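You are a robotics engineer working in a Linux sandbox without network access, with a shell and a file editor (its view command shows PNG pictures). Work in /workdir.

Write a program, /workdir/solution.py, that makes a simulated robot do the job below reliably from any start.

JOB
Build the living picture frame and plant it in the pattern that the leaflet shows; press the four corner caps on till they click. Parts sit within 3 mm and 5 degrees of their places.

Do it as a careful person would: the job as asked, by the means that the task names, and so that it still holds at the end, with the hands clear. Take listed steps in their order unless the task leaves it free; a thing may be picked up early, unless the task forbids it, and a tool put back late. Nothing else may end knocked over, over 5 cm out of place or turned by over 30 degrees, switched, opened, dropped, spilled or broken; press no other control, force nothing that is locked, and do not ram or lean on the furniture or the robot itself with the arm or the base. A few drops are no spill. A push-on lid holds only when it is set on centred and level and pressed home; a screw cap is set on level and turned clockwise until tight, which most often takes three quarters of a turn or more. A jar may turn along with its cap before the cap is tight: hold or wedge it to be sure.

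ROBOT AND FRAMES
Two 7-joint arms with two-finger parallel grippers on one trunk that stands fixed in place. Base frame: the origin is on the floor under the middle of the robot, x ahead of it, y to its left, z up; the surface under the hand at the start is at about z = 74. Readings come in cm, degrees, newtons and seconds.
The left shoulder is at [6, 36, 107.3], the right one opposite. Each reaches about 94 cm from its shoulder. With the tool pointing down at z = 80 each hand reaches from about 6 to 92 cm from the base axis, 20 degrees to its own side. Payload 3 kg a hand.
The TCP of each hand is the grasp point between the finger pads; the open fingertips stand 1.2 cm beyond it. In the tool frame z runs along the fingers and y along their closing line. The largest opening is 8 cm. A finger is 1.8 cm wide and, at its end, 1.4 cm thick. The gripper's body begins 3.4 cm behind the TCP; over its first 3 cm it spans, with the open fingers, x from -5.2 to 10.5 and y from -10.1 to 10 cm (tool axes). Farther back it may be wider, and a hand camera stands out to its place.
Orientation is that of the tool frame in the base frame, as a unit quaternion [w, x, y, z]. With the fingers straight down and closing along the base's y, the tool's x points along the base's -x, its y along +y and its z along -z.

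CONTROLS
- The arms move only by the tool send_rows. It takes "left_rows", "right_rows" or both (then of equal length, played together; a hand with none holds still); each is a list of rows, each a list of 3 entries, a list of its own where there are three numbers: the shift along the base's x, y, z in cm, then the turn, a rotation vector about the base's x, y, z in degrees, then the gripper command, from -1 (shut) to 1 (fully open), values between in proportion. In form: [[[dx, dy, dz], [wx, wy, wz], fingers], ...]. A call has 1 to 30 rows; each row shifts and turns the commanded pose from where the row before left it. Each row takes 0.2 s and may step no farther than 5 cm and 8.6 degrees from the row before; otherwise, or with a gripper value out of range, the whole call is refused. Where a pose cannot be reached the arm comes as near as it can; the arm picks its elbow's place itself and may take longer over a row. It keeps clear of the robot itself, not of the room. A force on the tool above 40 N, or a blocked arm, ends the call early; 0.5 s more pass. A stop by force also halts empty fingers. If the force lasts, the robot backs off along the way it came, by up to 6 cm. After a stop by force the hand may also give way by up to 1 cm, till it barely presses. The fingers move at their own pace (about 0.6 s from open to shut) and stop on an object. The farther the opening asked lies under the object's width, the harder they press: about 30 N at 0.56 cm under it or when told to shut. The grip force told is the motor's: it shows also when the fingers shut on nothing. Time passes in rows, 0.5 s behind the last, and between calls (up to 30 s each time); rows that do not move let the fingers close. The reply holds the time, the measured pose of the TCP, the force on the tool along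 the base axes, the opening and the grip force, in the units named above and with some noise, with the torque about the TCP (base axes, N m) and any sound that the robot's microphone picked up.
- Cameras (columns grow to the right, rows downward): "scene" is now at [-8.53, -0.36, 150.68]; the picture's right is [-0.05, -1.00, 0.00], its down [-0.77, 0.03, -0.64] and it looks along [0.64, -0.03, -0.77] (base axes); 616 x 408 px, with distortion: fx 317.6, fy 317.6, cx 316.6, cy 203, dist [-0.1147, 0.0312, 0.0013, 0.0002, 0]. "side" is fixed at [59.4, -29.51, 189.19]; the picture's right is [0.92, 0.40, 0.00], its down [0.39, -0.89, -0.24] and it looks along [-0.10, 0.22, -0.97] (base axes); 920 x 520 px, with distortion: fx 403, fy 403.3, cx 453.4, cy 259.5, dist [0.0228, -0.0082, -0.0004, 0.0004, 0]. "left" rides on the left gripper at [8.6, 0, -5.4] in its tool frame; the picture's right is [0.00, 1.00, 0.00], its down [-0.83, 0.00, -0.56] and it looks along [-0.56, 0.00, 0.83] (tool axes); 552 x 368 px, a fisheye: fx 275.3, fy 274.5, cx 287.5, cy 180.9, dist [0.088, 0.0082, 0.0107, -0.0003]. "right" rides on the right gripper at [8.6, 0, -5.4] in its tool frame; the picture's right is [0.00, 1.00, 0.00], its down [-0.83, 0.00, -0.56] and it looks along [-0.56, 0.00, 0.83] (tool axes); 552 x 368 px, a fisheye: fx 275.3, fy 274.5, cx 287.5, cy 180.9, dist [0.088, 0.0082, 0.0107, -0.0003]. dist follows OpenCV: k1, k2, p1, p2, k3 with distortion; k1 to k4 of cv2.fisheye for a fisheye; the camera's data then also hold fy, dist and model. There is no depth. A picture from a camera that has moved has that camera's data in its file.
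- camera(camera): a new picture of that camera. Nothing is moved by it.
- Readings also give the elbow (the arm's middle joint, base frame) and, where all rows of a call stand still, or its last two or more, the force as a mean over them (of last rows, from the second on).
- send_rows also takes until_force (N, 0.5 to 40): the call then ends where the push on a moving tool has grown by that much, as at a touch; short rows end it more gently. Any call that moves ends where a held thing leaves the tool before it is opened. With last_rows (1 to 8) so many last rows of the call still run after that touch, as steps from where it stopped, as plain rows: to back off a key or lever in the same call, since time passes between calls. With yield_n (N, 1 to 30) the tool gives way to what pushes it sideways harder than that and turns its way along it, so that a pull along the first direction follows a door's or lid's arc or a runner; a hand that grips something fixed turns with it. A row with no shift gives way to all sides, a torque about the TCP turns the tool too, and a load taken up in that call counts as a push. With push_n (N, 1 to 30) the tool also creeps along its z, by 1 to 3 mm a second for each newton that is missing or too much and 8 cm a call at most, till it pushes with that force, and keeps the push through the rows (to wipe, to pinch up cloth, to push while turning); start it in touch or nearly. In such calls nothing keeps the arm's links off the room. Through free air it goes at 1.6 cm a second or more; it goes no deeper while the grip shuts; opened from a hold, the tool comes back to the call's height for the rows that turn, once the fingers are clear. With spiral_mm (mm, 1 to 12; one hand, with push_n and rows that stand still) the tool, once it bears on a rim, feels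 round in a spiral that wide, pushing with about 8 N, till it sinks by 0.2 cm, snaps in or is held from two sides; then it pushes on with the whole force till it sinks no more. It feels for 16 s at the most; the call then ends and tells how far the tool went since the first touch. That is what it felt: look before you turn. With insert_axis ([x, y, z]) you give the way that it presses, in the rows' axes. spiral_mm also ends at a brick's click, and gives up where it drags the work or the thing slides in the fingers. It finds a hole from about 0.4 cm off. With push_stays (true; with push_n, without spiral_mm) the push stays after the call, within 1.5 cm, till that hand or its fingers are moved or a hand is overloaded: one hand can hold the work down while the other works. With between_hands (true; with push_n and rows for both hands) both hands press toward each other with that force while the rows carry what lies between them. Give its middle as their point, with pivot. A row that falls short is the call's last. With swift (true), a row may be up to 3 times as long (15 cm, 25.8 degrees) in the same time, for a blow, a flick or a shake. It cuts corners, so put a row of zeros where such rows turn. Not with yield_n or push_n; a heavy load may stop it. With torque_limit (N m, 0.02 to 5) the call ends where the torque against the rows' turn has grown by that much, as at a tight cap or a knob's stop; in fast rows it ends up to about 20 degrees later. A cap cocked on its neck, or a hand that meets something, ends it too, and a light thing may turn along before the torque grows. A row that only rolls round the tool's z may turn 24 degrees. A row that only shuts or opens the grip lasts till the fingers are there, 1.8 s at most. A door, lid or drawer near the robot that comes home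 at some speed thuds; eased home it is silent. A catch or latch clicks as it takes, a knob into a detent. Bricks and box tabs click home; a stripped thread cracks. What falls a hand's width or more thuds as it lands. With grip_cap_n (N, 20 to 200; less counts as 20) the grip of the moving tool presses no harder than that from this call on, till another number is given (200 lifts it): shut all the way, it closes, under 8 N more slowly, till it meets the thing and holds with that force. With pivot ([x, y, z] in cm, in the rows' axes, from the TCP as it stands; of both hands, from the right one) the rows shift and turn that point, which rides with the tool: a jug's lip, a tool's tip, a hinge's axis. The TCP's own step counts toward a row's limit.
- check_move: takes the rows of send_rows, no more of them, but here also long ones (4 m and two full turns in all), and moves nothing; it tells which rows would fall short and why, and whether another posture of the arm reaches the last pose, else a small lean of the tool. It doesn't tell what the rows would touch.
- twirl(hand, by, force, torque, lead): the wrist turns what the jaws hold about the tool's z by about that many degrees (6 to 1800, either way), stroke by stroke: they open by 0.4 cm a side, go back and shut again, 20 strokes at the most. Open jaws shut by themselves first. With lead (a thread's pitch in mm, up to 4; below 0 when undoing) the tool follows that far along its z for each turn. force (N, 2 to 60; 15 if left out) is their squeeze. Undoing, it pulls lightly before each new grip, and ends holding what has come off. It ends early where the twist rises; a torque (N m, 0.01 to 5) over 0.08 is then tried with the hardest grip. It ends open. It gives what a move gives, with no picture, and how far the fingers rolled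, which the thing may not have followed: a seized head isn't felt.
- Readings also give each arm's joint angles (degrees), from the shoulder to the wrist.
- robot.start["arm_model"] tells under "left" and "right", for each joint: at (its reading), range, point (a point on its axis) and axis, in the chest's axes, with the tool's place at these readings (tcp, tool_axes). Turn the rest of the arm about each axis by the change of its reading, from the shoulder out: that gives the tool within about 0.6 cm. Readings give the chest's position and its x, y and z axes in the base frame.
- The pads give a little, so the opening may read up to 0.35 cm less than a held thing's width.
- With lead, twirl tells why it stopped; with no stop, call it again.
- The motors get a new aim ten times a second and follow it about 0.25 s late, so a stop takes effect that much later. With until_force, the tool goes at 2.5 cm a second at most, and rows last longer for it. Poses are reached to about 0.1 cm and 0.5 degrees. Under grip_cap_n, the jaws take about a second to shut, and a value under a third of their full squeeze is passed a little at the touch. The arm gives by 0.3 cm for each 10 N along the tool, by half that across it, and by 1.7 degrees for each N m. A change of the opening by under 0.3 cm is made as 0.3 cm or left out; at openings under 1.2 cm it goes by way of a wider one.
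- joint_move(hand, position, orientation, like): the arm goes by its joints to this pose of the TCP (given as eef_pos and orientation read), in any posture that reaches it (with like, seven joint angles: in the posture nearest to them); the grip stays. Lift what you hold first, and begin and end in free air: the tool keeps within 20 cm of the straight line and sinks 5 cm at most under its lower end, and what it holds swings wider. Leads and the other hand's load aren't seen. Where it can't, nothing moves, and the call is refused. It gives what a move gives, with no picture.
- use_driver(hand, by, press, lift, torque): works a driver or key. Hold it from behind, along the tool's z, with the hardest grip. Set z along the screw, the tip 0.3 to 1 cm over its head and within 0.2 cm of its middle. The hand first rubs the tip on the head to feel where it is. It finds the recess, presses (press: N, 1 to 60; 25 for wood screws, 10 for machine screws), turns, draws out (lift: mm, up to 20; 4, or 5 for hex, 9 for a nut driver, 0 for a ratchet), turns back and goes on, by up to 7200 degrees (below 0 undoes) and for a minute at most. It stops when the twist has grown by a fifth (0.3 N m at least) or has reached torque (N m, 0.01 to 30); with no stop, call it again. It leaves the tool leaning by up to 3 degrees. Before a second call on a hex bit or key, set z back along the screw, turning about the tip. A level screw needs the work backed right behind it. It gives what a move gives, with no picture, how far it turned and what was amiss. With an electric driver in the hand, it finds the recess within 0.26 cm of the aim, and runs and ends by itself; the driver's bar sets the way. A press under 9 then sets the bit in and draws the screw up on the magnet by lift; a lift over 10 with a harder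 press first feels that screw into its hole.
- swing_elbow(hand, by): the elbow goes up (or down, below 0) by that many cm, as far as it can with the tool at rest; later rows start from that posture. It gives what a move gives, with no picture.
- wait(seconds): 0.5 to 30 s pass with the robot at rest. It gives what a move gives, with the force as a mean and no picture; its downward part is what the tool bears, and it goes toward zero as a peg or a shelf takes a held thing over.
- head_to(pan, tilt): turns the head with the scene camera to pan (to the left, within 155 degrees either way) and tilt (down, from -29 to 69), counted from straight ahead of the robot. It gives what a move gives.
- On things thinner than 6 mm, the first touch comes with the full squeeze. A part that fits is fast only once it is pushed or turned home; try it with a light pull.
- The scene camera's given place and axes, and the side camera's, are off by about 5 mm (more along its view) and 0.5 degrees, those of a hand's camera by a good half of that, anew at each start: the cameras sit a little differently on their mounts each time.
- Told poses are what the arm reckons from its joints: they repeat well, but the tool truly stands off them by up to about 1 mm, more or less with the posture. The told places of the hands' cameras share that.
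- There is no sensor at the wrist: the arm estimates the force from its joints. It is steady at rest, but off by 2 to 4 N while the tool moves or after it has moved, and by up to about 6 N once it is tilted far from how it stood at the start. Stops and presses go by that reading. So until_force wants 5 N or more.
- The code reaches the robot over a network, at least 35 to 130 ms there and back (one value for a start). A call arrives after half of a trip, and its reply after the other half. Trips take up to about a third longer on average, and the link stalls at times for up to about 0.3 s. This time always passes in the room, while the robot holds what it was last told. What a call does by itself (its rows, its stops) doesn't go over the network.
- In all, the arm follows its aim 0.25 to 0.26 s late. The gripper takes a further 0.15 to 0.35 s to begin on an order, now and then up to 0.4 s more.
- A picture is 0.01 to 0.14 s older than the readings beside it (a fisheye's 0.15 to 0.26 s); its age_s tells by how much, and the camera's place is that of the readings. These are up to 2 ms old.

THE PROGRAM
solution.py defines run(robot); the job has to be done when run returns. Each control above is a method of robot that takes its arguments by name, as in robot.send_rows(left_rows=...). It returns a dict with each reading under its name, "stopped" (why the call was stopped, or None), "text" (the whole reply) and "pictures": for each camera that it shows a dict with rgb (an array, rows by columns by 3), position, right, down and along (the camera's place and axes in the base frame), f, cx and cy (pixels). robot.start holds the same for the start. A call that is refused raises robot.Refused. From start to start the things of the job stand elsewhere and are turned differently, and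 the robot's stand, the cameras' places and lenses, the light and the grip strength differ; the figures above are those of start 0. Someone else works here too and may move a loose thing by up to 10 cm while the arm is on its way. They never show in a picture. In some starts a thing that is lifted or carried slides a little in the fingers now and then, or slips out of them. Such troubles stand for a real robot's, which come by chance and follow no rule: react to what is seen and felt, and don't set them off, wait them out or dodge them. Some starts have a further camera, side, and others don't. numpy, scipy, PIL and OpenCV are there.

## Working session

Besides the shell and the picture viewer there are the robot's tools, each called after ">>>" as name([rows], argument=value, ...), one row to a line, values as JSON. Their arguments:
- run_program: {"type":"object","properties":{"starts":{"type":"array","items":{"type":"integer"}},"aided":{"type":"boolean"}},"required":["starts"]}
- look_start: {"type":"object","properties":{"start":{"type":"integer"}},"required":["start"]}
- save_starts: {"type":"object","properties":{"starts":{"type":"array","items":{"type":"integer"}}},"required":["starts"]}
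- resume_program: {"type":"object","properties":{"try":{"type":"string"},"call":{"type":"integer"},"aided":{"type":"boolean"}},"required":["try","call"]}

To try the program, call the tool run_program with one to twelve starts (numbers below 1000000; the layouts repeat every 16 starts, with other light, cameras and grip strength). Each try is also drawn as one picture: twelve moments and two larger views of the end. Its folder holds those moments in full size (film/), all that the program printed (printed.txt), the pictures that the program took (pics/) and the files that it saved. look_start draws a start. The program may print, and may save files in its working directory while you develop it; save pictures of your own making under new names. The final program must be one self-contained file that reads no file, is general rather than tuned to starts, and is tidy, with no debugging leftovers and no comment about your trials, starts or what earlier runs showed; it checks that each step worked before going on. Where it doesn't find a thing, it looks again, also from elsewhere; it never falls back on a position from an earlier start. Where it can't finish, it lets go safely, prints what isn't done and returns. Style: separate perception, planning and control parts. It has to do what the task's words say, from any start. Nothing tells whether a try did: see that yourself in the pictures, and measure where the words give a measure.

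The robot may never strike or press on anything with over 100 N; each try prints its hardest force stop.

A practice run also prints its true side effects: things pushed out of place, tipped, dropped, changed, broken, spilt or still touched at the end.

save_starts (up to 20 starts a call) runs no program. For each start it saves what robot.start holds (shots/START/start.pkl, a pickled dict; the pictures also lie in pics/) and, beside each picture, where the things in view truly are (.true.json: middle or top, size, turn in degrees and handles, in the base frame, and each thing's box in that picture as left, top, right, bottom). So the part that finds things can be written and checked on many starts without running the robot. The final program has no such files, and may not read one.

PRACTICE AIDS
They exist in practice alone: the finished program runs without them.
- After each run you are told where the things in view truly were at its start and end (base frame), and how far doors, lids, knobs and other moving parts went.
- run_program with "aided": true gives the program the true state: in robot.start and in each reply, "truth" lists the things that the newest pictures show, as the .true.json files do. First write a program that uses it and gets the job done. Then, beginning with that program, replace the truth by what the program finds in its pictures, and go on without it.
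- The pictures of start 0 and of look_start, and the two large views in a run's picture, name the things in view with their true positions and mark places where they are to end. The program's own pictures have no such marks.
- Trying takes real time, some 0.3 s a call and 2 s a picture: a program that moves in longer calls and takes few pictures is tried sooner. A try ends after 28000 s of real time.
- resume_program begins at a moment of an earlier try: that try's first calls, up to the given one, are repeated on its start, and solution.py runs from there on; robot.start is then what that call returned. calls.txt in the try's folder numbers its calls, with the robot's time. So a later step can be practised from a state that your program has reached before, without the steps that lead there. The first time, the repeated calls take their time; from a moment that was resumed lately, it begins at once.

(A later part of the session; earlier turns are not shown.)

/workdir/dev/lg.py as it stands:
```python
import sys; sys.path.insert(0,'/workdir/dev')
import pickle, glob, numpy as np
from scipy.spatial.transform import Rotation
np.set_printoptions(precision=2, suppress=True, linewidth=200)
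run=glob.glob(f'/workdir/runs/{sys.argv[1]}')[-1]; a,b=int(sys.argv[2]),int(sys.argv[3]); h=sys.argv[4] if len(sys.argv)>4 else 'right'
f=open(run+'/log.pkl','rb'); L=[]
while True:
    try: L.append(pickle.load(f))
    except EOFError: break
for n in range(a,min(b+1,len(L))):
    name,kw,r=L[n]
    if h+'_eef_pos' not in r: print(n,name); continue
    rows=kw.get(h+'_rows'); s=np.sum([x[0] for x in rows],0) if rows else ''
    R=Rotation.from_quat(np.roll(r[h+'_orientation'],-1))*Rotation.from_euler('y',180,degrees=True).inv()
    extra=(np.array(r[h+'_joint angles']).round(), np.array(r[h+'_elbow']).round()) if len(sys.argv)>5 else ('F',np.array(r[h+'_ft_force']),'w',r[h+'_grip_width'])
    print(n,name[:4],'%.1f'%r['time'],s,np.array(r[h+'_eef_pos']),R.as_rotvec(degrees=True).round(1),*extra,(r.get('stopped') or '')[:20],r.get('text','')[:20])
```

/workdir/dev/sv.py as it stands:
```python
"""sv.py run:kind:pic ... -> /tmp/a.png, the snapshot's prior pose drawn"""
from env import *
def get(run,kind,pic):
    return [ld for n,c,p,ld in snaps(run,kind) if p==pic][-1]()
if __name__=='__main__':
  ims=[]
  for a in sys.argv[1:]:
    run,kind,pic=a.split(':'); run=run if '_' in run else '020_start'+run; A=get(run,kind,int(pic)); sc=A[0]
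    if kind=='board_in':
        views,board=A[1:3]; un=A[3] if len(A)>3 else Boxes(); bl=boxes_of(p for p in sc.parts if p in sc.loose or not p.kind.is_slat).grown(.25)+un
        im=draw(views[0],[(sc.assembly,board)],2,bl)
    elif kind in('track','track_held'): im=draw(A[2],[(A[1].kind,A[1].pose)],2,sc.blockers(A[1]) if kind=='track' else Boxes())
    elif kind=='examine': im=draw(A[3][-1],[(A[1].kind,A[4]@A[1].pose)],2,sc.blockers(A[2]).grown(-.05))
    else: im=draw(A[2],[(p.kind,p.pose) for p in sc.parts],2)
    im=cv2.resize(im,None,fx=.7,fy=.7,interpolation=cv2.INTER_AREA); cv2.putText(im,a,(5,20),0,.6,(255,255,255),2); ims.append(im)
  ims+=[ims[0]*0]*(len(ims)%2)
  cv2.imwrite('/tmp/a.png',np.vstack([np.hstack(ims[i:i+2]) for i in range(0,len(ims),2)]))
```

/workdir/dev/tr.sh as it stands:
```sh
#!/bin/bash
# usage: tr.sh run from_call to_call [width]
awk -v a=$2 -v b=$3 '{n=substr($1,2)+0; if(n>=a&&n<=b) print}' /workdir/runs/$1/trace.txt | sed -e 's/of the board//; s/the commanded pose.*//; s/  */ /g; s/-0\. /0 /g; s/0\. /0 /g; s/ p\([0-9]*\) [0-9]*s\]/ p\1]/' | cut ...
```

>>> run_program(starts=[46,35,41,42,44,39], aided=true)

```text
start 46: the program ran to its end; ended at 1579 s after 943 calls; force stops 0; side effects: none; picture: runs/022_start46/film.png
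truly, at the start (base frame, cm): long frame side middle [65.0, -19.0, 76.9], turned 0.0 degrees; short frame side middle [65.5, -47.8, 75.0], turned -171.0 degrees; long frame side middle [65.0, -24.5, 76.9], turned 0.0 degrees; short frame side middle [68.2, -34.5, 76.9], turned -90.0 degrees; long divider middle [51.5, 0.5, 76.8], turned -90.0 degrees; short divider middle [54.5, -31.0, 76.6], turned 0.0 degrees; short divider middle [54.5, -35.5, 76.6], turned 0.0 degrees; short divider middle [54.5, -40.0, 76.6], turned 0.0 degrees; purple echeveria plug middle [67.6, 27.5, 77.8], turned 139.0 degrees; blue echeveria plug middle [75.8, 29.7, 77.8], turned -154.0 degrees; golden sedum plug middle [73.9, 19.4, 77.9], turned 120.0 degrees; houseleek plug middle [73.5, 40.5, 77.8], turned 166.0 degrees; houseleek plug middle [85.0, 27.1, 77.8], turned 126.0 degrees; golden sedum plug middle [49.9, 47.0, 77.6], turned -117.0 degrees; blue echeveria plug middle [83.6, 35.3, 77.8], turned 28.0 degrees; purple echeveria plug middle [80.9, 46.5, 77.6], turned 137.0 degrees
truly, at the end (base frame, cm): long frame side middle [59.6, 1.2, 78.1], turned 87.0 degrees; short frame side middle [65.6, -11.4, 78.1], turned 177.0 degrees; long frame side middle [72.5, 0.6, 78.1], turned 87.0 degrees; short frame side middle [66.7, 13.1, 78.1], turned 177.0 degrees; long divider middle [66.1, 0.8, 77.6], turned -93.0 degrees; short divider middle [66.4, 6.6, 77.8], turned -3.0 degrees; short divider middle [66.1, 0.8, 77.8], turned -2.0 degrees; short divider middle [65.8, -5.0, 77.8], turned -3.0 degrees; purple echeveria plug middle [69.5, 9.3, 79.0], turned 177.0 degrees; blue echeveria plug middle [69.2, 3.6, 79.0], turned 87.0 degrees; golden sedum plug middle [68.8, -2.0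, 79.1], turned 86.0 degrees; houseleek plug middle [68.6, -8.0, 79.0], turned -3.0 degrees; houseleek plug middle [63.7, 9.7, 79.0], turned 177.0 degrees; golden sedum plug middle [63.4, 3.8, 79.1], turned 177.0 degrees; blue echeveria plug middle [63.1, -2.0, 79.0], turned -93.0 degrees; purple echeveria plug middle [62.6, -7.7, 79.0], turned 87.0 degrees
The frame is built and planted.

start 35: the program ran to its end; ended at 1011 s after 652 calls; force stops 0; side effects: none; picture: runs/022_start35/film.png
truly, at the start (base frame, cm): long frame side middle [53.7, -17.2, 76.9], turned 6.0 degrees; short frame side middle [64.4, -32.0, 76.9], turned 171.0 degrees; long frame side middle [55.0, -24.5, 76.9], turned 0.0 degrees; short frame side middle [76.5, -47.4, 75.0], turned -178.0 degrees; long divider middle [41.5, 0.5, 76.8], turned -90.0 degrees; short divider middle [44.5, -31.0, 76.6], turned 0.0 degrees; short divider middle [44.5, -35.5, 76.6], turned 0.0 degrees; short divider middle [44.5, -40.0, 76.6], turned 0.0 degrees; purple echeveria plug middle [68.6, 43.0, 77.8], turned 173.0 degrees; blue echeveria plug middle [48.9, 42.6, 77.8], turned -99.0 degrees; golden sedum plug middle [62.1, 30.7, 77.9], turned 57.0 degrees; houseleek plug middle [39.5, 41.8, 77.8], turned 44.0 degrees; houseleek plug middle [72.8, 30.7, 77.8], turned 152.0 degrees; golden sedum plug middle [46.5, 31.2, 77.9], turned -90.0 degrees; blue echeveria plug middle [65.9, 19.2, 77.8], turned -156.0 degrees; purple echeveria plug middle [58.7, 47.8, 77.4], turned -109.0 degrees
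truly, at the end (base frame, cm): long frame side middle [50.8, 0.7, 78.1], turned 90.0 degrees; short frame side middle [57.3, 12.9, 78.1], turned 180.0 degrees; long frame side middle [63.7, 0.6, 78.1], turned 90.0 degrees; short frame side middle [57.2, -11.6, 78.1], turned 0.0 degrees; long divider middle [57.2, 0.7, 77.6], turned -90.0 degrees; short divider middle [57.3, 6.5, 77.8], turned 0.0 degrees; short divider middle [57.2, -5.0, 77.8], turned 0.0 degrees; short divider middle [57.3, 0.8, 77.8], turned 0.0 degrees; purple echeveria plug middle [60.1, 9.4, 79.0], turned 180.0 degrees; blue echeveria plug middle [60.1, 3.6, 79.0], turned 180.0 degrees; golden sedum plug middle [54.4, 3.6, 79.1], turned 0.0 degrees; houseleek plug middle [54.3, 9.4, 79.0], turned 0.0 degrees; houseleek plug middle [60.0, -7.9, 79.0], turned 90.0 degrees; golden sedum plug middle [60.1, -2.0, 79.1], turned 179.0 degrees; blue echeveria plug middle [54.4, -2.1, 79.0], turned 90.0 degrees; purple echeveria plug middle [54.4, -7.9, 79.0], turned 90.0 degrees
The frame is built and planted.

start 41: the program ran to its end; ended at 1231 s after 723 calls; force stops 7, the hardest at 53 N; side effects: lp cross0 is still touched; picture: runs/022_start41/film.png
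truly, at the start (base frame, cm): long frame side middle [70.0, -19.0, 76.9], turned 0.0 degrees; short frame side middle [76.5, -30.0, 76.9], turned 0.0 degrees; long frame side middle [70.0, -24.5, 76.9], turned 0.0 degrees; short frame side middle [81.6, -45.2, 76.8], turned -120.0 degrees; long divider middle [56.5, 0.5, 76.8], turned -90.0 degrees; short divider middle [59.5, -31.0, 76.6], turned 0.0 degrees; short divider middle [59.5, -35.5, 76.6], turned 0.0 degrees; short divider middle [59.5, -40.0, 76.6], turned 0.0 degrees; purple echeveria plug middle [76.1, 21.4, 77.8], turned -153.0 degrees; blue echeveria plug middle [61.8, 44.2, 77.8], turned -93.0 degrees; golden sedum plug middle [83.3, 32.5, 77.9], turned -89.0 degrees; houseleek plug middle [61.5, 22.4, 77.8], turned -90.0 degrees; houseleek plug middle [53.6, 41.7, 77.8], turned -4.0 degrees; golden sedum plug middle [73.2, 37.8, 77.9], turned -37.0 degrees; blue echeveria plug middle [90.1, 40.5, 77.8], turned -153.0 degrees; purple echeveria plug middle [73.8, 47.7, 77.3], turned 83.0 degrees
truly, at the end (base frame, cm): long frame side middle [65.7, 0.9, 78.1], turned 89.0 degrees; short frame side middle [72.4, 12.9, 78.1], turned -1.0 degrees; long frame side middle [78.6, 0.6, 78.1], turned 89.0 degrees; short frame side middle [72.0, -11.6, 78.1], turned 179.0 degrees; long divider middle [73.6, 0.7, 76.5], turned -91.0 degrees; short divider middle [46.9, 42.6, 97.8], turned 180.0 degrees; short divider middle [59.9, -35.6, 76.6], turned 0.0 degrees; short divider middle [69.8, -24.4, 76.6], turned -1.0 degrees; purple echeveria plug middle [76.2, 21.4, 77.8], turned -153.0 degrees; blue echeveria plug middle [57.8, -0.2, 77.8], turned 57.0 degrees; golden sedum plug middle [83.4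, 32.5, 77.9], turned -89.0 degrees; houseleek plug middle [61.6, 22.3, 77.8], turned -90.0 degrees; houseleek plug middle [70.9, 8.9, 79.1], turned -15.0 degrees; golden sedum plug middle [73.2, 37.8, 77.9], turned -36.0 degrees; blue echeveria plug middle [90.1, 40.5, 77.8], turned -153.0 degrees; purple echeveria plug middle [73.8, 47.7, 77.3], turned 84.0 degrees
Stopped, because no way was found to put in the short divider at x 0.0, y 0.0 of the board. Not in place: shor

start 42: the program ran to its end; ended at 915 s after 592 calls; force stops 0; side effects: none; picture: runs/022_start42/film.png
truly, at the start (base frame, cm): long frame side middle [50.0, -29.0, 76.9], turned 0.0 degrees; short frame side middle [56.5, -40.0, 76.9], turned 0.0 degrees; long frame side middle [50.0, -34.5, 76.9], turned 0.0 degrees; short frame side middle [67.9, -45.7, 76.9], turned -96.0 degrees; long divider middle [36.5, -9.5, 76.8], turned -90.0 degrees; short divider middle [39.5, -41.0, 76.6], turned 0.0 degrees; short divider middle [39.5, -45.5, 76.6], turned 0.0 degrees; short divider middle [39.5, -50.0, 76.6], turned 0.0 degrees; purple echeveria plug middle [34.2, 31.8, 77.8], turned 128.0 degrees; blue echeveria plug middle [41.5, 30.0, 77.8], turned -90.0 degrees; golden sedum plug middle [57.0, 19.8, 77.9], turned 85.0 degrees; houseleek plug middle [57.6, 12.2, 77.8], turned -162.0 degrees; houseleek plug middle [69.6, 30.9, 77.8], turned -97.0 degrees; golden sedum plug middle [52.7, 29.0, 77.9], turned -2.0 degrees; blue echeveria plug middle [70.5, 20.3, 77.8], turned 60.0 degrees; purple echeveria plug middle [63.4, 35.0, 77.8], turned -93.0 degrees
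truly, at the end (base frame, cm): long frame side middle [45.3, -9.4, 78.1], turned 90.0 degrees; short frame side middle [51.8, 2.9, 78.1], turned 0.0 degrees; long frame side middle [58.3, -9.3, 78.1], turned 90.0 degrees; short frame side middle [51.9, -21.6, 78.1], turned -180.0 degrees; long divider middle [51.8, -9.4, 77.6], turned -90.0 degrees; short divider middle [51.9, -15.2, 77.8], turned 0.0 degrees; short divider middle [51.8, -3.5, 77.8], turned 0.0 degrees; short divider middle [51.8, -9.3, 77.8], turned 0.0 degrees; purple echeveria plug middle [49.0, -18.1, 79.0], turned -179.0 degrees; blue echeveria plug middle [48.9, -12.3, 79.0], turned -179.0 degrees; golden sedum plug middle [48.9, -6.5, 79.1], turned 0.0 degrees; houseleek plug middle [48.9, -0.8, 79.0], turned -89.0 degrees; houseleek plug middle [54.7, -18.1, 79.0], turned 179.0 degrees; golden sedum plug middle [54.6, -12.3, 79.1], turned -90.0 degrees; blue echeveria plug middle [54.6, -6.5, 79.0], turned 0.0 degrees; purple echeveria plug middle [54.6, -0.7, 79.0], turned -90.0 degrees
The frame is built and planted.

start 44: the program ran to its end; ended at 2192 s after 1304 calls; force stops 0; side effects: none; picture: runs/022_start44/film.png
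truly, at the start (base frame, cm): long frame side middle [65.0, -24.0, 76.9], turned 0.0 degrees; short frame side middle [71.5, -35.0, 76.9], turned 0.0 degrees; long frame side middle [65.0, -29.5, 76.9], turned 0.0 degrees; short frame side middle [71.5, -40.2, 76.9], turned 0.0 degrees; long divider middle [51.5, -4.5, 76.8], turned -90.0 degrees; short divider middle [54.5, -36.0, 76.6], turned 0.0 degrees; short divider middle [54.5, -40.5, 76.6], turned 0.0 degrees; short divider middle [54.5, -45.0, 76.6], turned 0.0 degrees; purple echeveria plug middle [69.8, 17.3, 77.8], turned -91.0 degrees; blue echeveria plug middle [53.0, 35.0, 77.8], turned -120.0 degrees; golden sedum plug middle [82.8, 27.6, 77.9], turned 65.0 degrees; houseleek plug middle [56.5, 17.4, 77.8], turned -90.0 degrees; houseleek plug middle [71.9, 37.5, 77.8], turned 98.0 degrees; golden sedum plug middle [77.5, 13.6, 77.9], turned -76.0 degrees; blue echeveria plug middle [66.0, 26.2, 77.8], turned -90.0 degrees; purple echeveria plug middle [74.3, 25.7, 77.8], turned -151.0 degrees
truly, at the end (base frame, cm): long frame side middle [66.5, 14.7, 78.1], turned 86.0 degrees; short frame side middle [73.7, 26.5, 78.1], turned -4.0 degrees; long frame side middle [79.3, 13.9, 78.1], turned 86.0 degrees; short frame side middle [72.2, 2.2, 78.1], turned -4.0 degrees; long divider middle [72.9, 14.3, 77.6], turned -94.0 degrees; short divider middle [72.8, 14.3, 77.8], turned -4.0 degrees; short divider middle [72.5, 8.6, 77.8], turned -4.0 degrees; short divider middle [73.2, 20.1, 77.8], turned -4.0 degrees; purple echeveria plug middle [71.8, 29.9, 77.8], turned -94.0 degrees; blue echeveria plug middle [76.0, 17.1, 79.0], turned -93.0 degrees; golden sedum plug middle [75.6, 11.4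, 79.1], turned 86.0 degrees; houseleek plug middle [75.3, 5.5, 79.0], turned 176.0 degrees; houseleek plug middle [70.7, 23.2, 79.0], turned 176.0 degrees; golden sedum plug middle [83.9, 20.0, 77.9], turned -142.0 degrees; blue echeveria plug middle [67.0, 30.3, 77.8], turned -93.0 degrees; purple echeveria plug middle [76.5, 29.8, 77.8], turned 177.0 degrees
Stopped, because no way was found to put in the purple plug at x 2.9, y 8.7 of the board. Not in place: purple

start 39: the program ran to its end; ended at 991 s after 623 calls; force stops 0; side effects: none; picture: runs/022_start39/film.png
truly, at the start (base frame, cm): long frame side middle [65.0, -29.0, 76.9], turned 0.0 degrees; short frame side middle [71.5, -40.0, 76.9], turned 0.0 degrees; long frame side middle [65.0, -34.5, 76.9], turned 0.0 degrees; short frame side middle [71.5, -45.2, 76.9], turned 0.0 degrees; long divider middle [51.5, -9.5, 76.8], turned -90.0 degrees; short divider middle [54.5, -41.0, 76.6], turned 0.0 degrees; short divider middle [54.5, -45.5, 76.6], turned 0.0 degrees; short divider middle [54.5, -50.0, 76.6], turned 0.0 degrees; purple echeveria plug middle [78.0, 34.0, 77.8], turned -4.0 degrees; blue echeveria plug middle [50.4, 31.7, 77.8], turned -173.0 degrees; golden sedum plug middle [82.1, 24.8, 77.9], turned 81.0 degrees; houseleek plug middle [67.5, 10.3, 77.8], turned 102.0 degrees; houseleek plug middle [69.9, 29.9, 77.8], turned -5.0 degrees; golden sedum plug middle [56.5, 21.2, 77.9], turned -90.0 degrees; blue echeveria plug middle [59.1, 33.2, 77.8], turned -142.0 degrees; purple echeveria plug middle [75.8, 11.2, 77.8], turned 47.0 degrees
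truly, at the end (base frame, cm): long frame side middle [60.8, -9.6, 78.1], turned 90.0 degrees; short frame side middle [67.3, 2.7, 78.1], turned 0.0 degrees; long frame side middle [73.7, -9.6, 78.1], turned 90.0 degrees; short frame side middle [67.3, -21.8, 78.1], turned 0.0 degrees; long divider middle [67.2, -9.5, 77.6], turned -90.0 degrees; short divider middle [67.3, -9.5, 77.8], turned 0.0 degrees; short divider middle [67.3, -3.7, 77.8], turned 0.0 degrees; short divider middle [67.2, -15.3, 77.8], turned 0.0 degrees; purple echeveria plug middle [70.2, -0.8, 79.0], turned 0.0 degrees; blue echeveria plug middle [64.4, -12.5, 79.0], turned 90.0 degrees; golden sedum plug middle [64.4, -6.6, 79.1], turned 0.0 degrees; houseleek plug middle [70.2, -18.2, 79.0], turned 90.0 degrees; houseleek plug middle [64.4, -0.9, 79.0], turned 0.0 degrees; golden sedum plug middle [70.2, -12.5, 79.1], turned 180.0 degrees; blue echeveria plug middle [70.2, -6.7, 79.0], turned 90.0 degrees; purple echeveria plug middle [64.4, -18.2, 79.0], turned -90.0 degrees
The frame is built and planted.
```

```bash
cd /workdir && python3 dev/anom.py 022_start44 022_start41 | cut -c1-2200
```

```text
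022_start41 | 159/p33 examine False; 232/p42 held [-0.3, -0.0, 4.6] 0.84; 232/p42 board [0.38, 0.08, 0.01]; 238/p42 spiral; 244/p43 track [0.4, -0.2, -0.0]; 252/p43 M: cap slipped out of fingers.; 399/p63 spiral; 414/p66 held [0.5, 0.5, 0.1] 0.81; 415/p66 spiral; 430/p69 held [0.7, 0.5, -10.3] 0.88; 438/p71 held [1.2, 0.6, -12.0] 0.68; 446/p72 held [1.1, 0.6, -8.5] 0.62; 450/p73 M: short divider at x 0.0, y 0.0 does not go in.; 469/p77 examine False; 496/p82 M: left arm did not get through: stopped in row 2 ; 528/p87 M: left arm did not get through: stopped in row 5 ; 559/p92 M: there is no free way for left hand.; 562/p92 M: left arm did not get through: stopped in row 2 ; 589/p97 M: something new lies by short divider.; 613/p102 M: fingers met something on their way to short div; 688/p123 examine False; 704/p125 board None 0.08; 704/p125 M: board is not where it was.; 708/p125 M: left arm did not get through: stopped in row 2 ; 712/p125 M: left arm did not get through: stopped in row 2 ; 716/p125 M: left arm did not get through: stopped in row 2 ; 721/p125 M: left arm did not get through: stopped in row 3 
022_start44 | 251/p42 M: cap slipped out of fingers.; 385/p60 held [-0.0, 0.9, -20.8] 0.80; 385/p60 board None 0.07; 385/p60 M: board is not where it was.; 423/p69 track False 0.44; 423/p69 M: plug is no longer where it was.; 509/p94 M: there is no free way for right hand.; 674/p129 examine False; 683/p131 M: fingers met something on their way to plug.; 769/p144 PLAN 8.7s None; 822/p160 PLAN 10.6s None; 872/p176 PLAN 9.4s None; 991/p213 M: something new lies by plug.; 1005/p217 PLAN 8.8s None; 1057/p233 PLAN 9.5s None; 1108/p249 PLAN 9.6s None; 1237/p286 M: fingers met something on their way to plug.; 1252/p290 PLAN 9.6s None; 1302/p306 PLAN 9.3s None
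```

View /workdir/runs/022_start44/film.png

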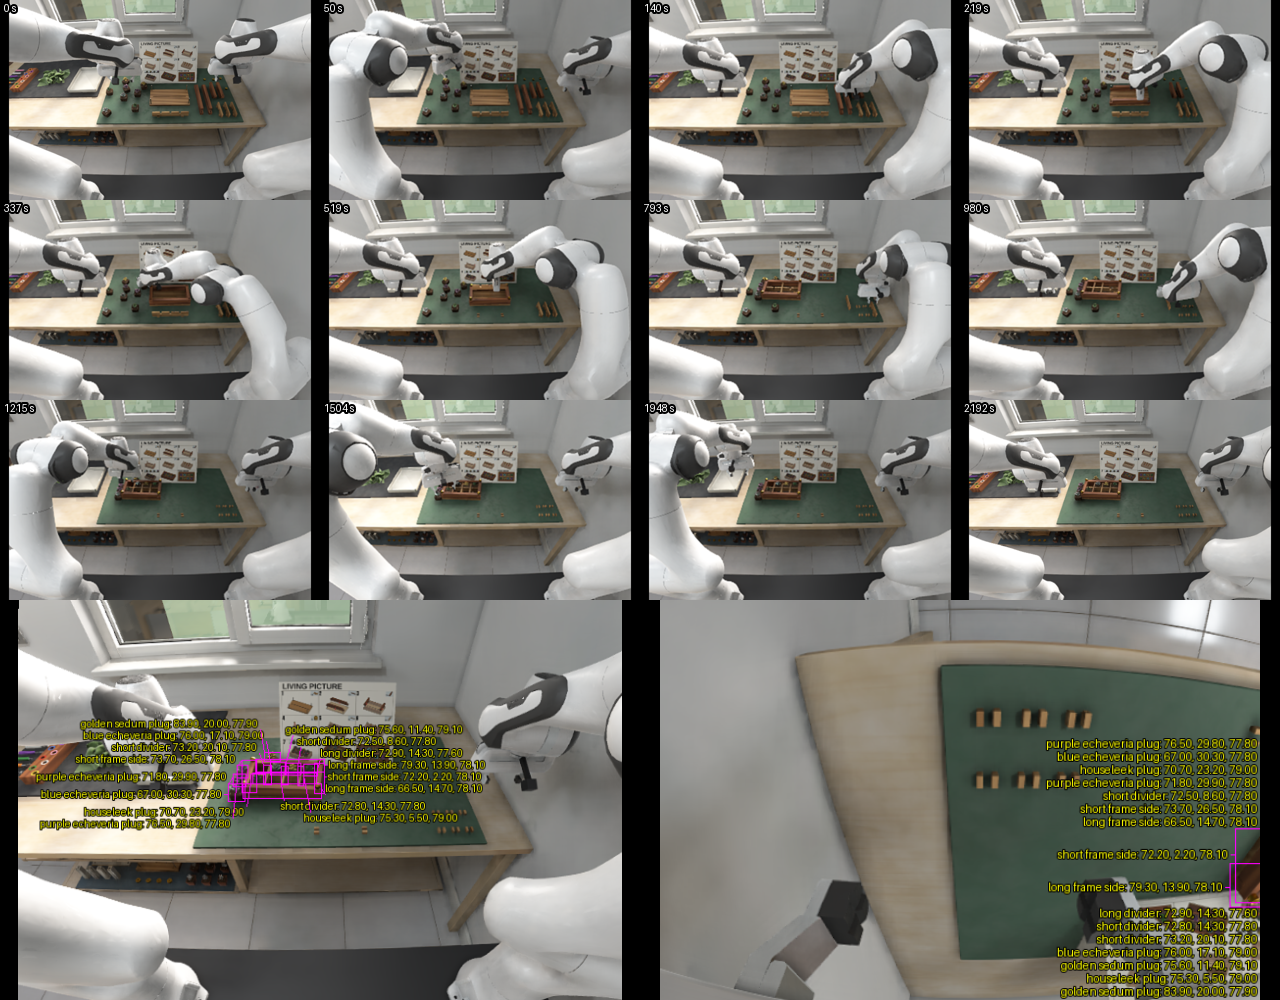

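```bash
cd /workdir && dev/tr.sh 022_start44 368 425 200; python3 dev/lg.py 022_start44 374 392 right | cut -c1-150; cd dev; python3 sv.py 022_start44:track:59 022_start44:track_held:60
```

```text
[372 p58] board [ 0.01 0 0.04] 0.93 [0.21 0.02 0.32]
[372 p58] examine True 1 [-0.01 -0.02 0 ] [0.02 0.29]
[372 p58] PLAN 0.6s short divider [54.5, -40.5, 76.7] t0 -> short divider at x 0.0, y 5.8 r c0.5 o3.0 k0 g[-2.1, 0.0, 0.9] yaw 0>1 tilt 0>0
[375 p59] track True [ 0 -0.01 0 0 0.01 -0.09] sup 0.96
[380 p59] hold 0.74
[385 p60] held [ -0.01 -0.01 0.93 -0.01 -20.82 -0.41] sup 0.80
[385 p60] board None 0.07 [0.21 0.02 0.36]
[385 p60] Mishap: the board is not where it was.
[404 p64] search 1.2s dropped [] new ['short divider [60.8, -29.6, 76.6] t0'] missing [] MB 279
[412 p66] elbow right 30.8 22.2
[418 p68] board [0 0 0.] 0.93 [0.21 0.02 0.36]
[418 p68] among 5.8s [ 5.89 18.85 -4.06]
[418 p68] search 0.2s dropped [] new [] missing [] MB 279
[418 p68] PLAN 0.7s purple plug [69.9, 17.4, 76.5] t0 -> None l c1.5 o6.7 k0 g[0.3, 0.0, 1.8] yaw 0>-15 tilt 10>10
[423 p69] track False [ 0 0 0 0 0 0.] sup 0.44
[423 p69] Mishap: the plug is no longer where it was.
374 wait 585.8  [ 56.6  -40.48  84.04] [-0.3  0.1  0.3] F [ 1.9  0.3 -0.7] w 3.05  
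375 camera
376 send 586.8 [ 0.01  0.   -0.78] [ 56.58 -40.46  83.35] [ 0.2 -0.5  0.3] F [1.2 0.8 0.5] w 3.05  
377 send 589.9 [ 0.03 -0.02 -5.19] [ 56.62 -40.5   78.05] [0.2 0.1 0.3] F [ 0.3 -1.  -0.1] w 3.05  
378 send 591.3 [-0.01  0.02 -0.49] [ 56.63 -40.49  77.62] [-0.3  0.1  0.3] F [ 0.4 -1.4  0.1] w 3.05  
379 send 592.5 [0. 0. 0.] [ 56.63 -40.48  77.61] [-0.3  0.1  0.3] F [ 0.4 -1.5  0.2] w 0.74  
380 wait 593.7  [ 56.64 -40.48  77.61] [-0.3  0.1  0.3] F [ 0.5 -1.5  0.2] w 0.74  
381 send 595.4 [0.  0.  1.8] [ 56.55 -40.46  79.44] [-0.3  0.1  0.3] F [ 1.1 -0.8 -2. ] w 0.74  
382 send 597.0 [0.   0.   6.14] [ 56.61 -40.49  85.57] [-0.3  0.1  0.3] F [-0.2 -0.6 -1.8] w 0.7  
383 send 600.8 [12.64 41.88  0.01] [69.16  1.34 85.53] [-0.5  0.2  0.8] F [-1.8 -5.8  2.5] w 0.7  
384 wait 602.1  [69.19  1.34 85.52] [-0.5  0.2  0.8] F [-1.5 -5.4  1.9] w 0.7  
385 camera
386 send 604.1 [0.   0.   3.44] [69.24  1.44 88.98] [ 0.1 -0.1  0.6] F [ 0.5 -0.4 -1.4] w 0.7  
387 send 607.2 [ -5.78 -31.01  -2.53] [ 63.42 -29.54  86.49] [-0.3 21.   0.6] F [ 1.1  0.5 -1.1] w 0.7  
388 send 608.8 [ 0.04 -0.03 -5.54] [ 63.5  -29.54  80.92] [-0.3 21.   0.6] F [0.8 0.2 0.1] w 0.7  
389 send 611.9 [-0.04 -0.03 -2.87] [ 63.6  -29.62  78.56] [ 0.2 21.   0.6] F [ 2.2 -1.1 -0.4] w 0.7 stopped in row 12 (r 
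390 send 612.8 [0.  0.  0.3] [ 63.47 -29.61  78.79] [ 0.2 20.7  0.6] F [ 2.1 -0.7 -1.5] w 0.7  
391 send 614.3 [0. 0. 0.] [ 63.49 -29.61  78.79] [ 0.2 20.7  0.6] F [ 2.1 -0.6 -1.4] w 1.61  
392 send 616.1 [0.  0.  6.5] [ 63.5  -29.6   85.34] [ 0.2 20.7  0.6] F [ 0.7 -0.3 -1.9] w 1.61  
```

View /tmp/a.png

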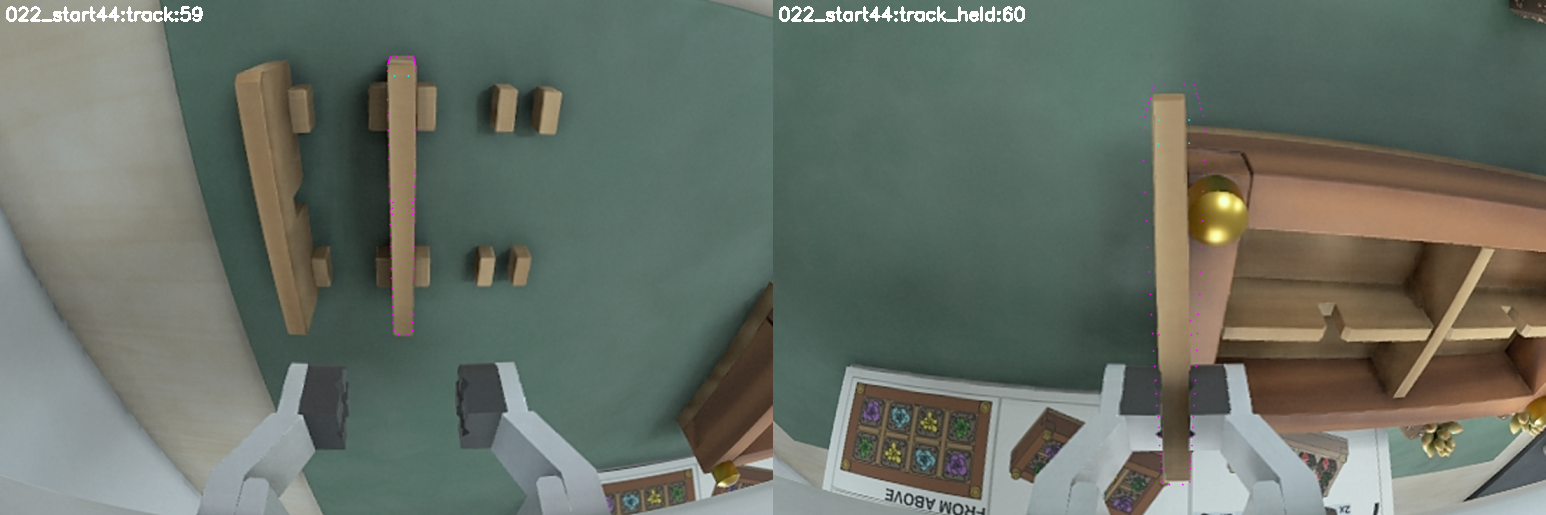

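```bash
cd /workdir && dev/tr.sh 022_start41 380 500 170; cd dev; python3 sv.py 022_start41:board_in:63 022_start41:examine:64 022_start41:track_held:66 022_start41:track_held:69
```

```text
[380 p61] track True [-0.07 0.04 0 -0.02 0 0.2 ] sup 0.81
[385 p61] hold 0.76
[390 p62] held [-0.05 0.03 0 0.05 -0.07 0.2 ] sup 0.69
[390 p62] board [ 0.01 0.04 -0.02] 0.86 [ 0.23 0.05 -0.37]
[394 p62] lined [-0.01 -0.09] [-0.02 -0.05 -0.12]
[398 p63] held [0.01 0.02 0 0.03 0.05 0.24] sup 0.81
[399 p63] spiral stopped in row 4 (right hand): it sank and bears again, or is held from two sides; 
[399 p63] !! [] stopped in row 4 (right hand): it sank and bears again, or is held from two sides; 
[399 p63] rise 1.44 [-0.06 -0.04] F [0.9 0.5 3.9]
[402 p64] board [-0.01 0.02 -0.01] 0.86 [ 0.24 0.09 -0.39]
[406 p65] held [-0.06 0.01 0 0.03 -0.09 -0.04] sup 0.69
[406 p65] board [ 0.01 0.01 0 ] 0.87 [ 0.24 0.11 -0.4 ]
[410 p65] lined [-0.04 -0.01] [ 0.07 -0.18 -0.09]
[414 p66] held [ 0.53 0.01 0.49 -0.01 0.06 0.03] sup 0.81
[415 p66] spiral None ["right joints allow a turn about the tool's z of: [100.0, -260.0]", 'the right tool went since the first touch: [0.03, -0.38, -0.28]']
[415 p66] rise 0.32 [-0.54 -0.29] F [3.1 0.2 7.1]
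[419 p67] board [0 0 0.] 0.72 [ 0.24 0.12 -0.4 ]
[423 p68] held [-0.06 0 -0.01 0.01 -0.16 0.04] sup 0.52
[423 p68] board [ 0 0 -0.01] 0.78 [ 0.24 0.11 -0.4 ]
[427 p68] lined [-0.06 0.03] [ 0.04 -0.28 0.14]
[430 p69] held [ 0.71 0 0.49 -0.02 -10.31 0.1 ] sup 0.88
[430 p69] rise 0.29 [-0.47 0.12] F [0.1 1.5 2.6]
[433 p70] board [0 0.01 0.03] 0.66 [ 0.25 0.12 -0.41]
[438 p71] held [ 1.23 0 0.64 -0.01 -12.03 0.07] sup 0.68
[438 p71] board [ 0.02 -0.01 0 ] 0.80 [ 0.24 0.13 -0.38]
[442 p71] lined [-0.85 -0.28] [0 -4.73 0.06]
[446 p72] held [ 1.07 0 0.63 -0.02 -8.54 0.07] sup 0.62
[446 p72] rise 0.93 [-1.95 -0.31] F [ 1.4 -0.4 1.8]
[449 p73] board [-0.01 0 0.01] 0.70 [ 0.27 0.13 -0.38]
[450 p73] Mishap: the short divider at x 0.0, y 0.0 does not go in.
[469 p77] examine False 1 [0 0 0.] [0 0.09]
[469 p77] search 1.4s dropped [] new ['short divider [69.8, -24.4, 76.5] t0'] missing [] MB 277
[482 p81] board [0 0 0.] 0.88 [ 0.26 0.13 -0.37]
[482 p81] among 5.2s [-15.57 55.14 0.47]
[482 p81] search 0.2s dropped [] new [] missing [] MB 277
[482 p81] PLAN 0.6s blue plug [61.8, 44.3, 76.4] t0 -> None l c8.6 o6.7 k0 g[0.8, 0.0, 1.7] yaw -184>-34 tilt 10>10
[485 p82] track True [0.02 0.12 0 0.23 1.11 0.21] sup 0.97
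[490 p82] hold 4.52
[493 p82] elbow left 34.4 24.0
[496 p82] !! [] stopped in row 2 (left hand): the force on the tool passed its limit at 50 N (the readings are from after the stop); 
[496 p82] Mishap: the left arm did not get through: stopped in row 2 (left hand): the force on the tool passed its limit at 50 N (the readings are from after the stop); Traceback (most recent call last):
  File "/workdir/dev/sv.py", line 8, in <module>
    run,kind,pic=a.split(':'); run=run if '_' in run else '020_start'+run; A=get(run,kind,int(pic)); sc=A[0]
                                                                             ~~~^^^^^^^^^^^^^^^^^^^
  File "/workdir/dev/sv.py", line 4, in get
    return [ld for n,c,p,ld in snaps(run,kind) if p==pic][-1]()
           ~~~~~~~~~~~~~~~~~~~~~~~~~~~~~~~~~~~~~~~~~~~~~~^^^^
IndexError: list index out of range
```

View /tmp/a.png

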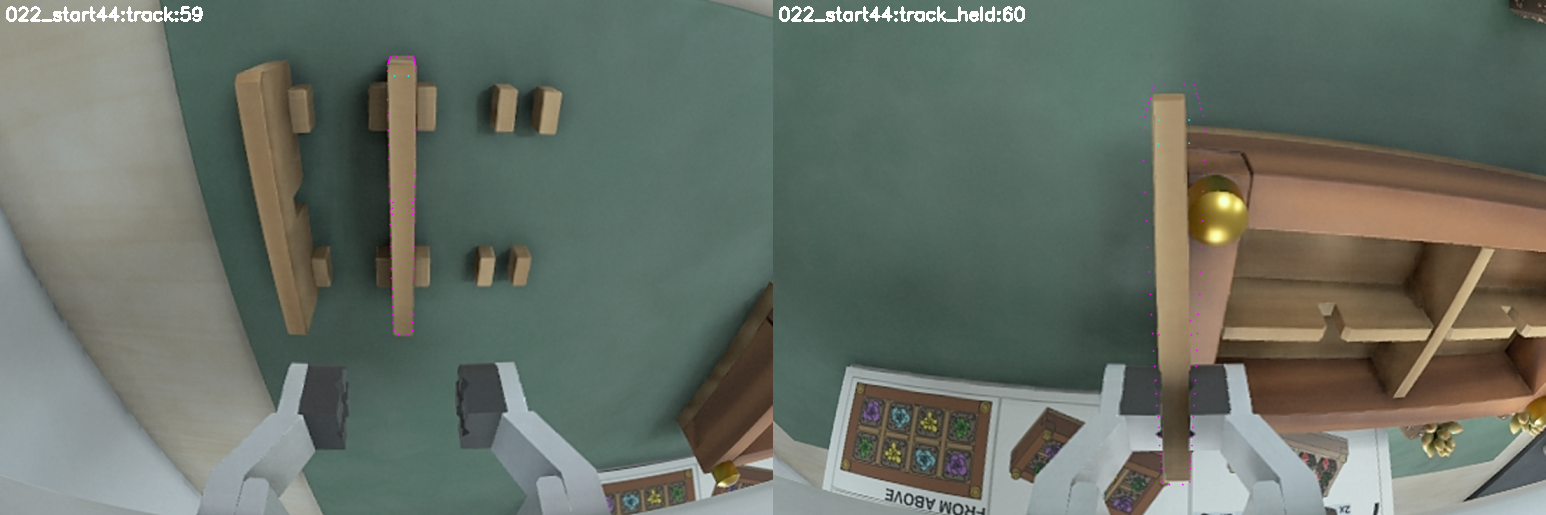

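```bash
cd /workdir && dev/tr.sh 022_start41 355 380 170; cd dev; python3 sv.py 022_start41:examine:60 022_start41:board_in:62 022_start41:track_held:63 022_start41:track_held:66 022_start41:track_held:69 022_start41:board_in:81
```

```text
[358 p57] hold 0.76
[363 p58] held [-0.03 0.02 -0.01 0.14 -0.21 0.21] sup 0.86
[363 p58] board [ 0.02 -0.01 -0.1 ] 0.94 [ 0.19 0.06 -0.22]
[367 p58] lined [-0.09 0 ] [-0.08 -0.18 -0.18]
[368 p58] rise 0.02 [-0.04 -0.02] F [ 0.1 -0.1 -1. ]
[371 p59] held [ 0 0.01 -0.01 0.04 0.08 0.11] sup 0.88
[376 p60] board [ 0.02 -0.01 -0.05] 0.94 [ 0.21 0.06 -0.32]
[376 p60] examine True 1 [-0.03 0.04 0 ] [0.05 0.21]
[376 p60] PLAN 1.1s short divider [59.4, -40.0, 76.6] t0 -> short divider at x 0.0, y 0.0 r c0.5 o3.0 k0 g[2.1, -0.0, 0.9] yaw -0>-1 tilt 0>0
[380 p61] track True [-0.07 0.04 0 -0.02 0 0.2 ] sup 0.81
```

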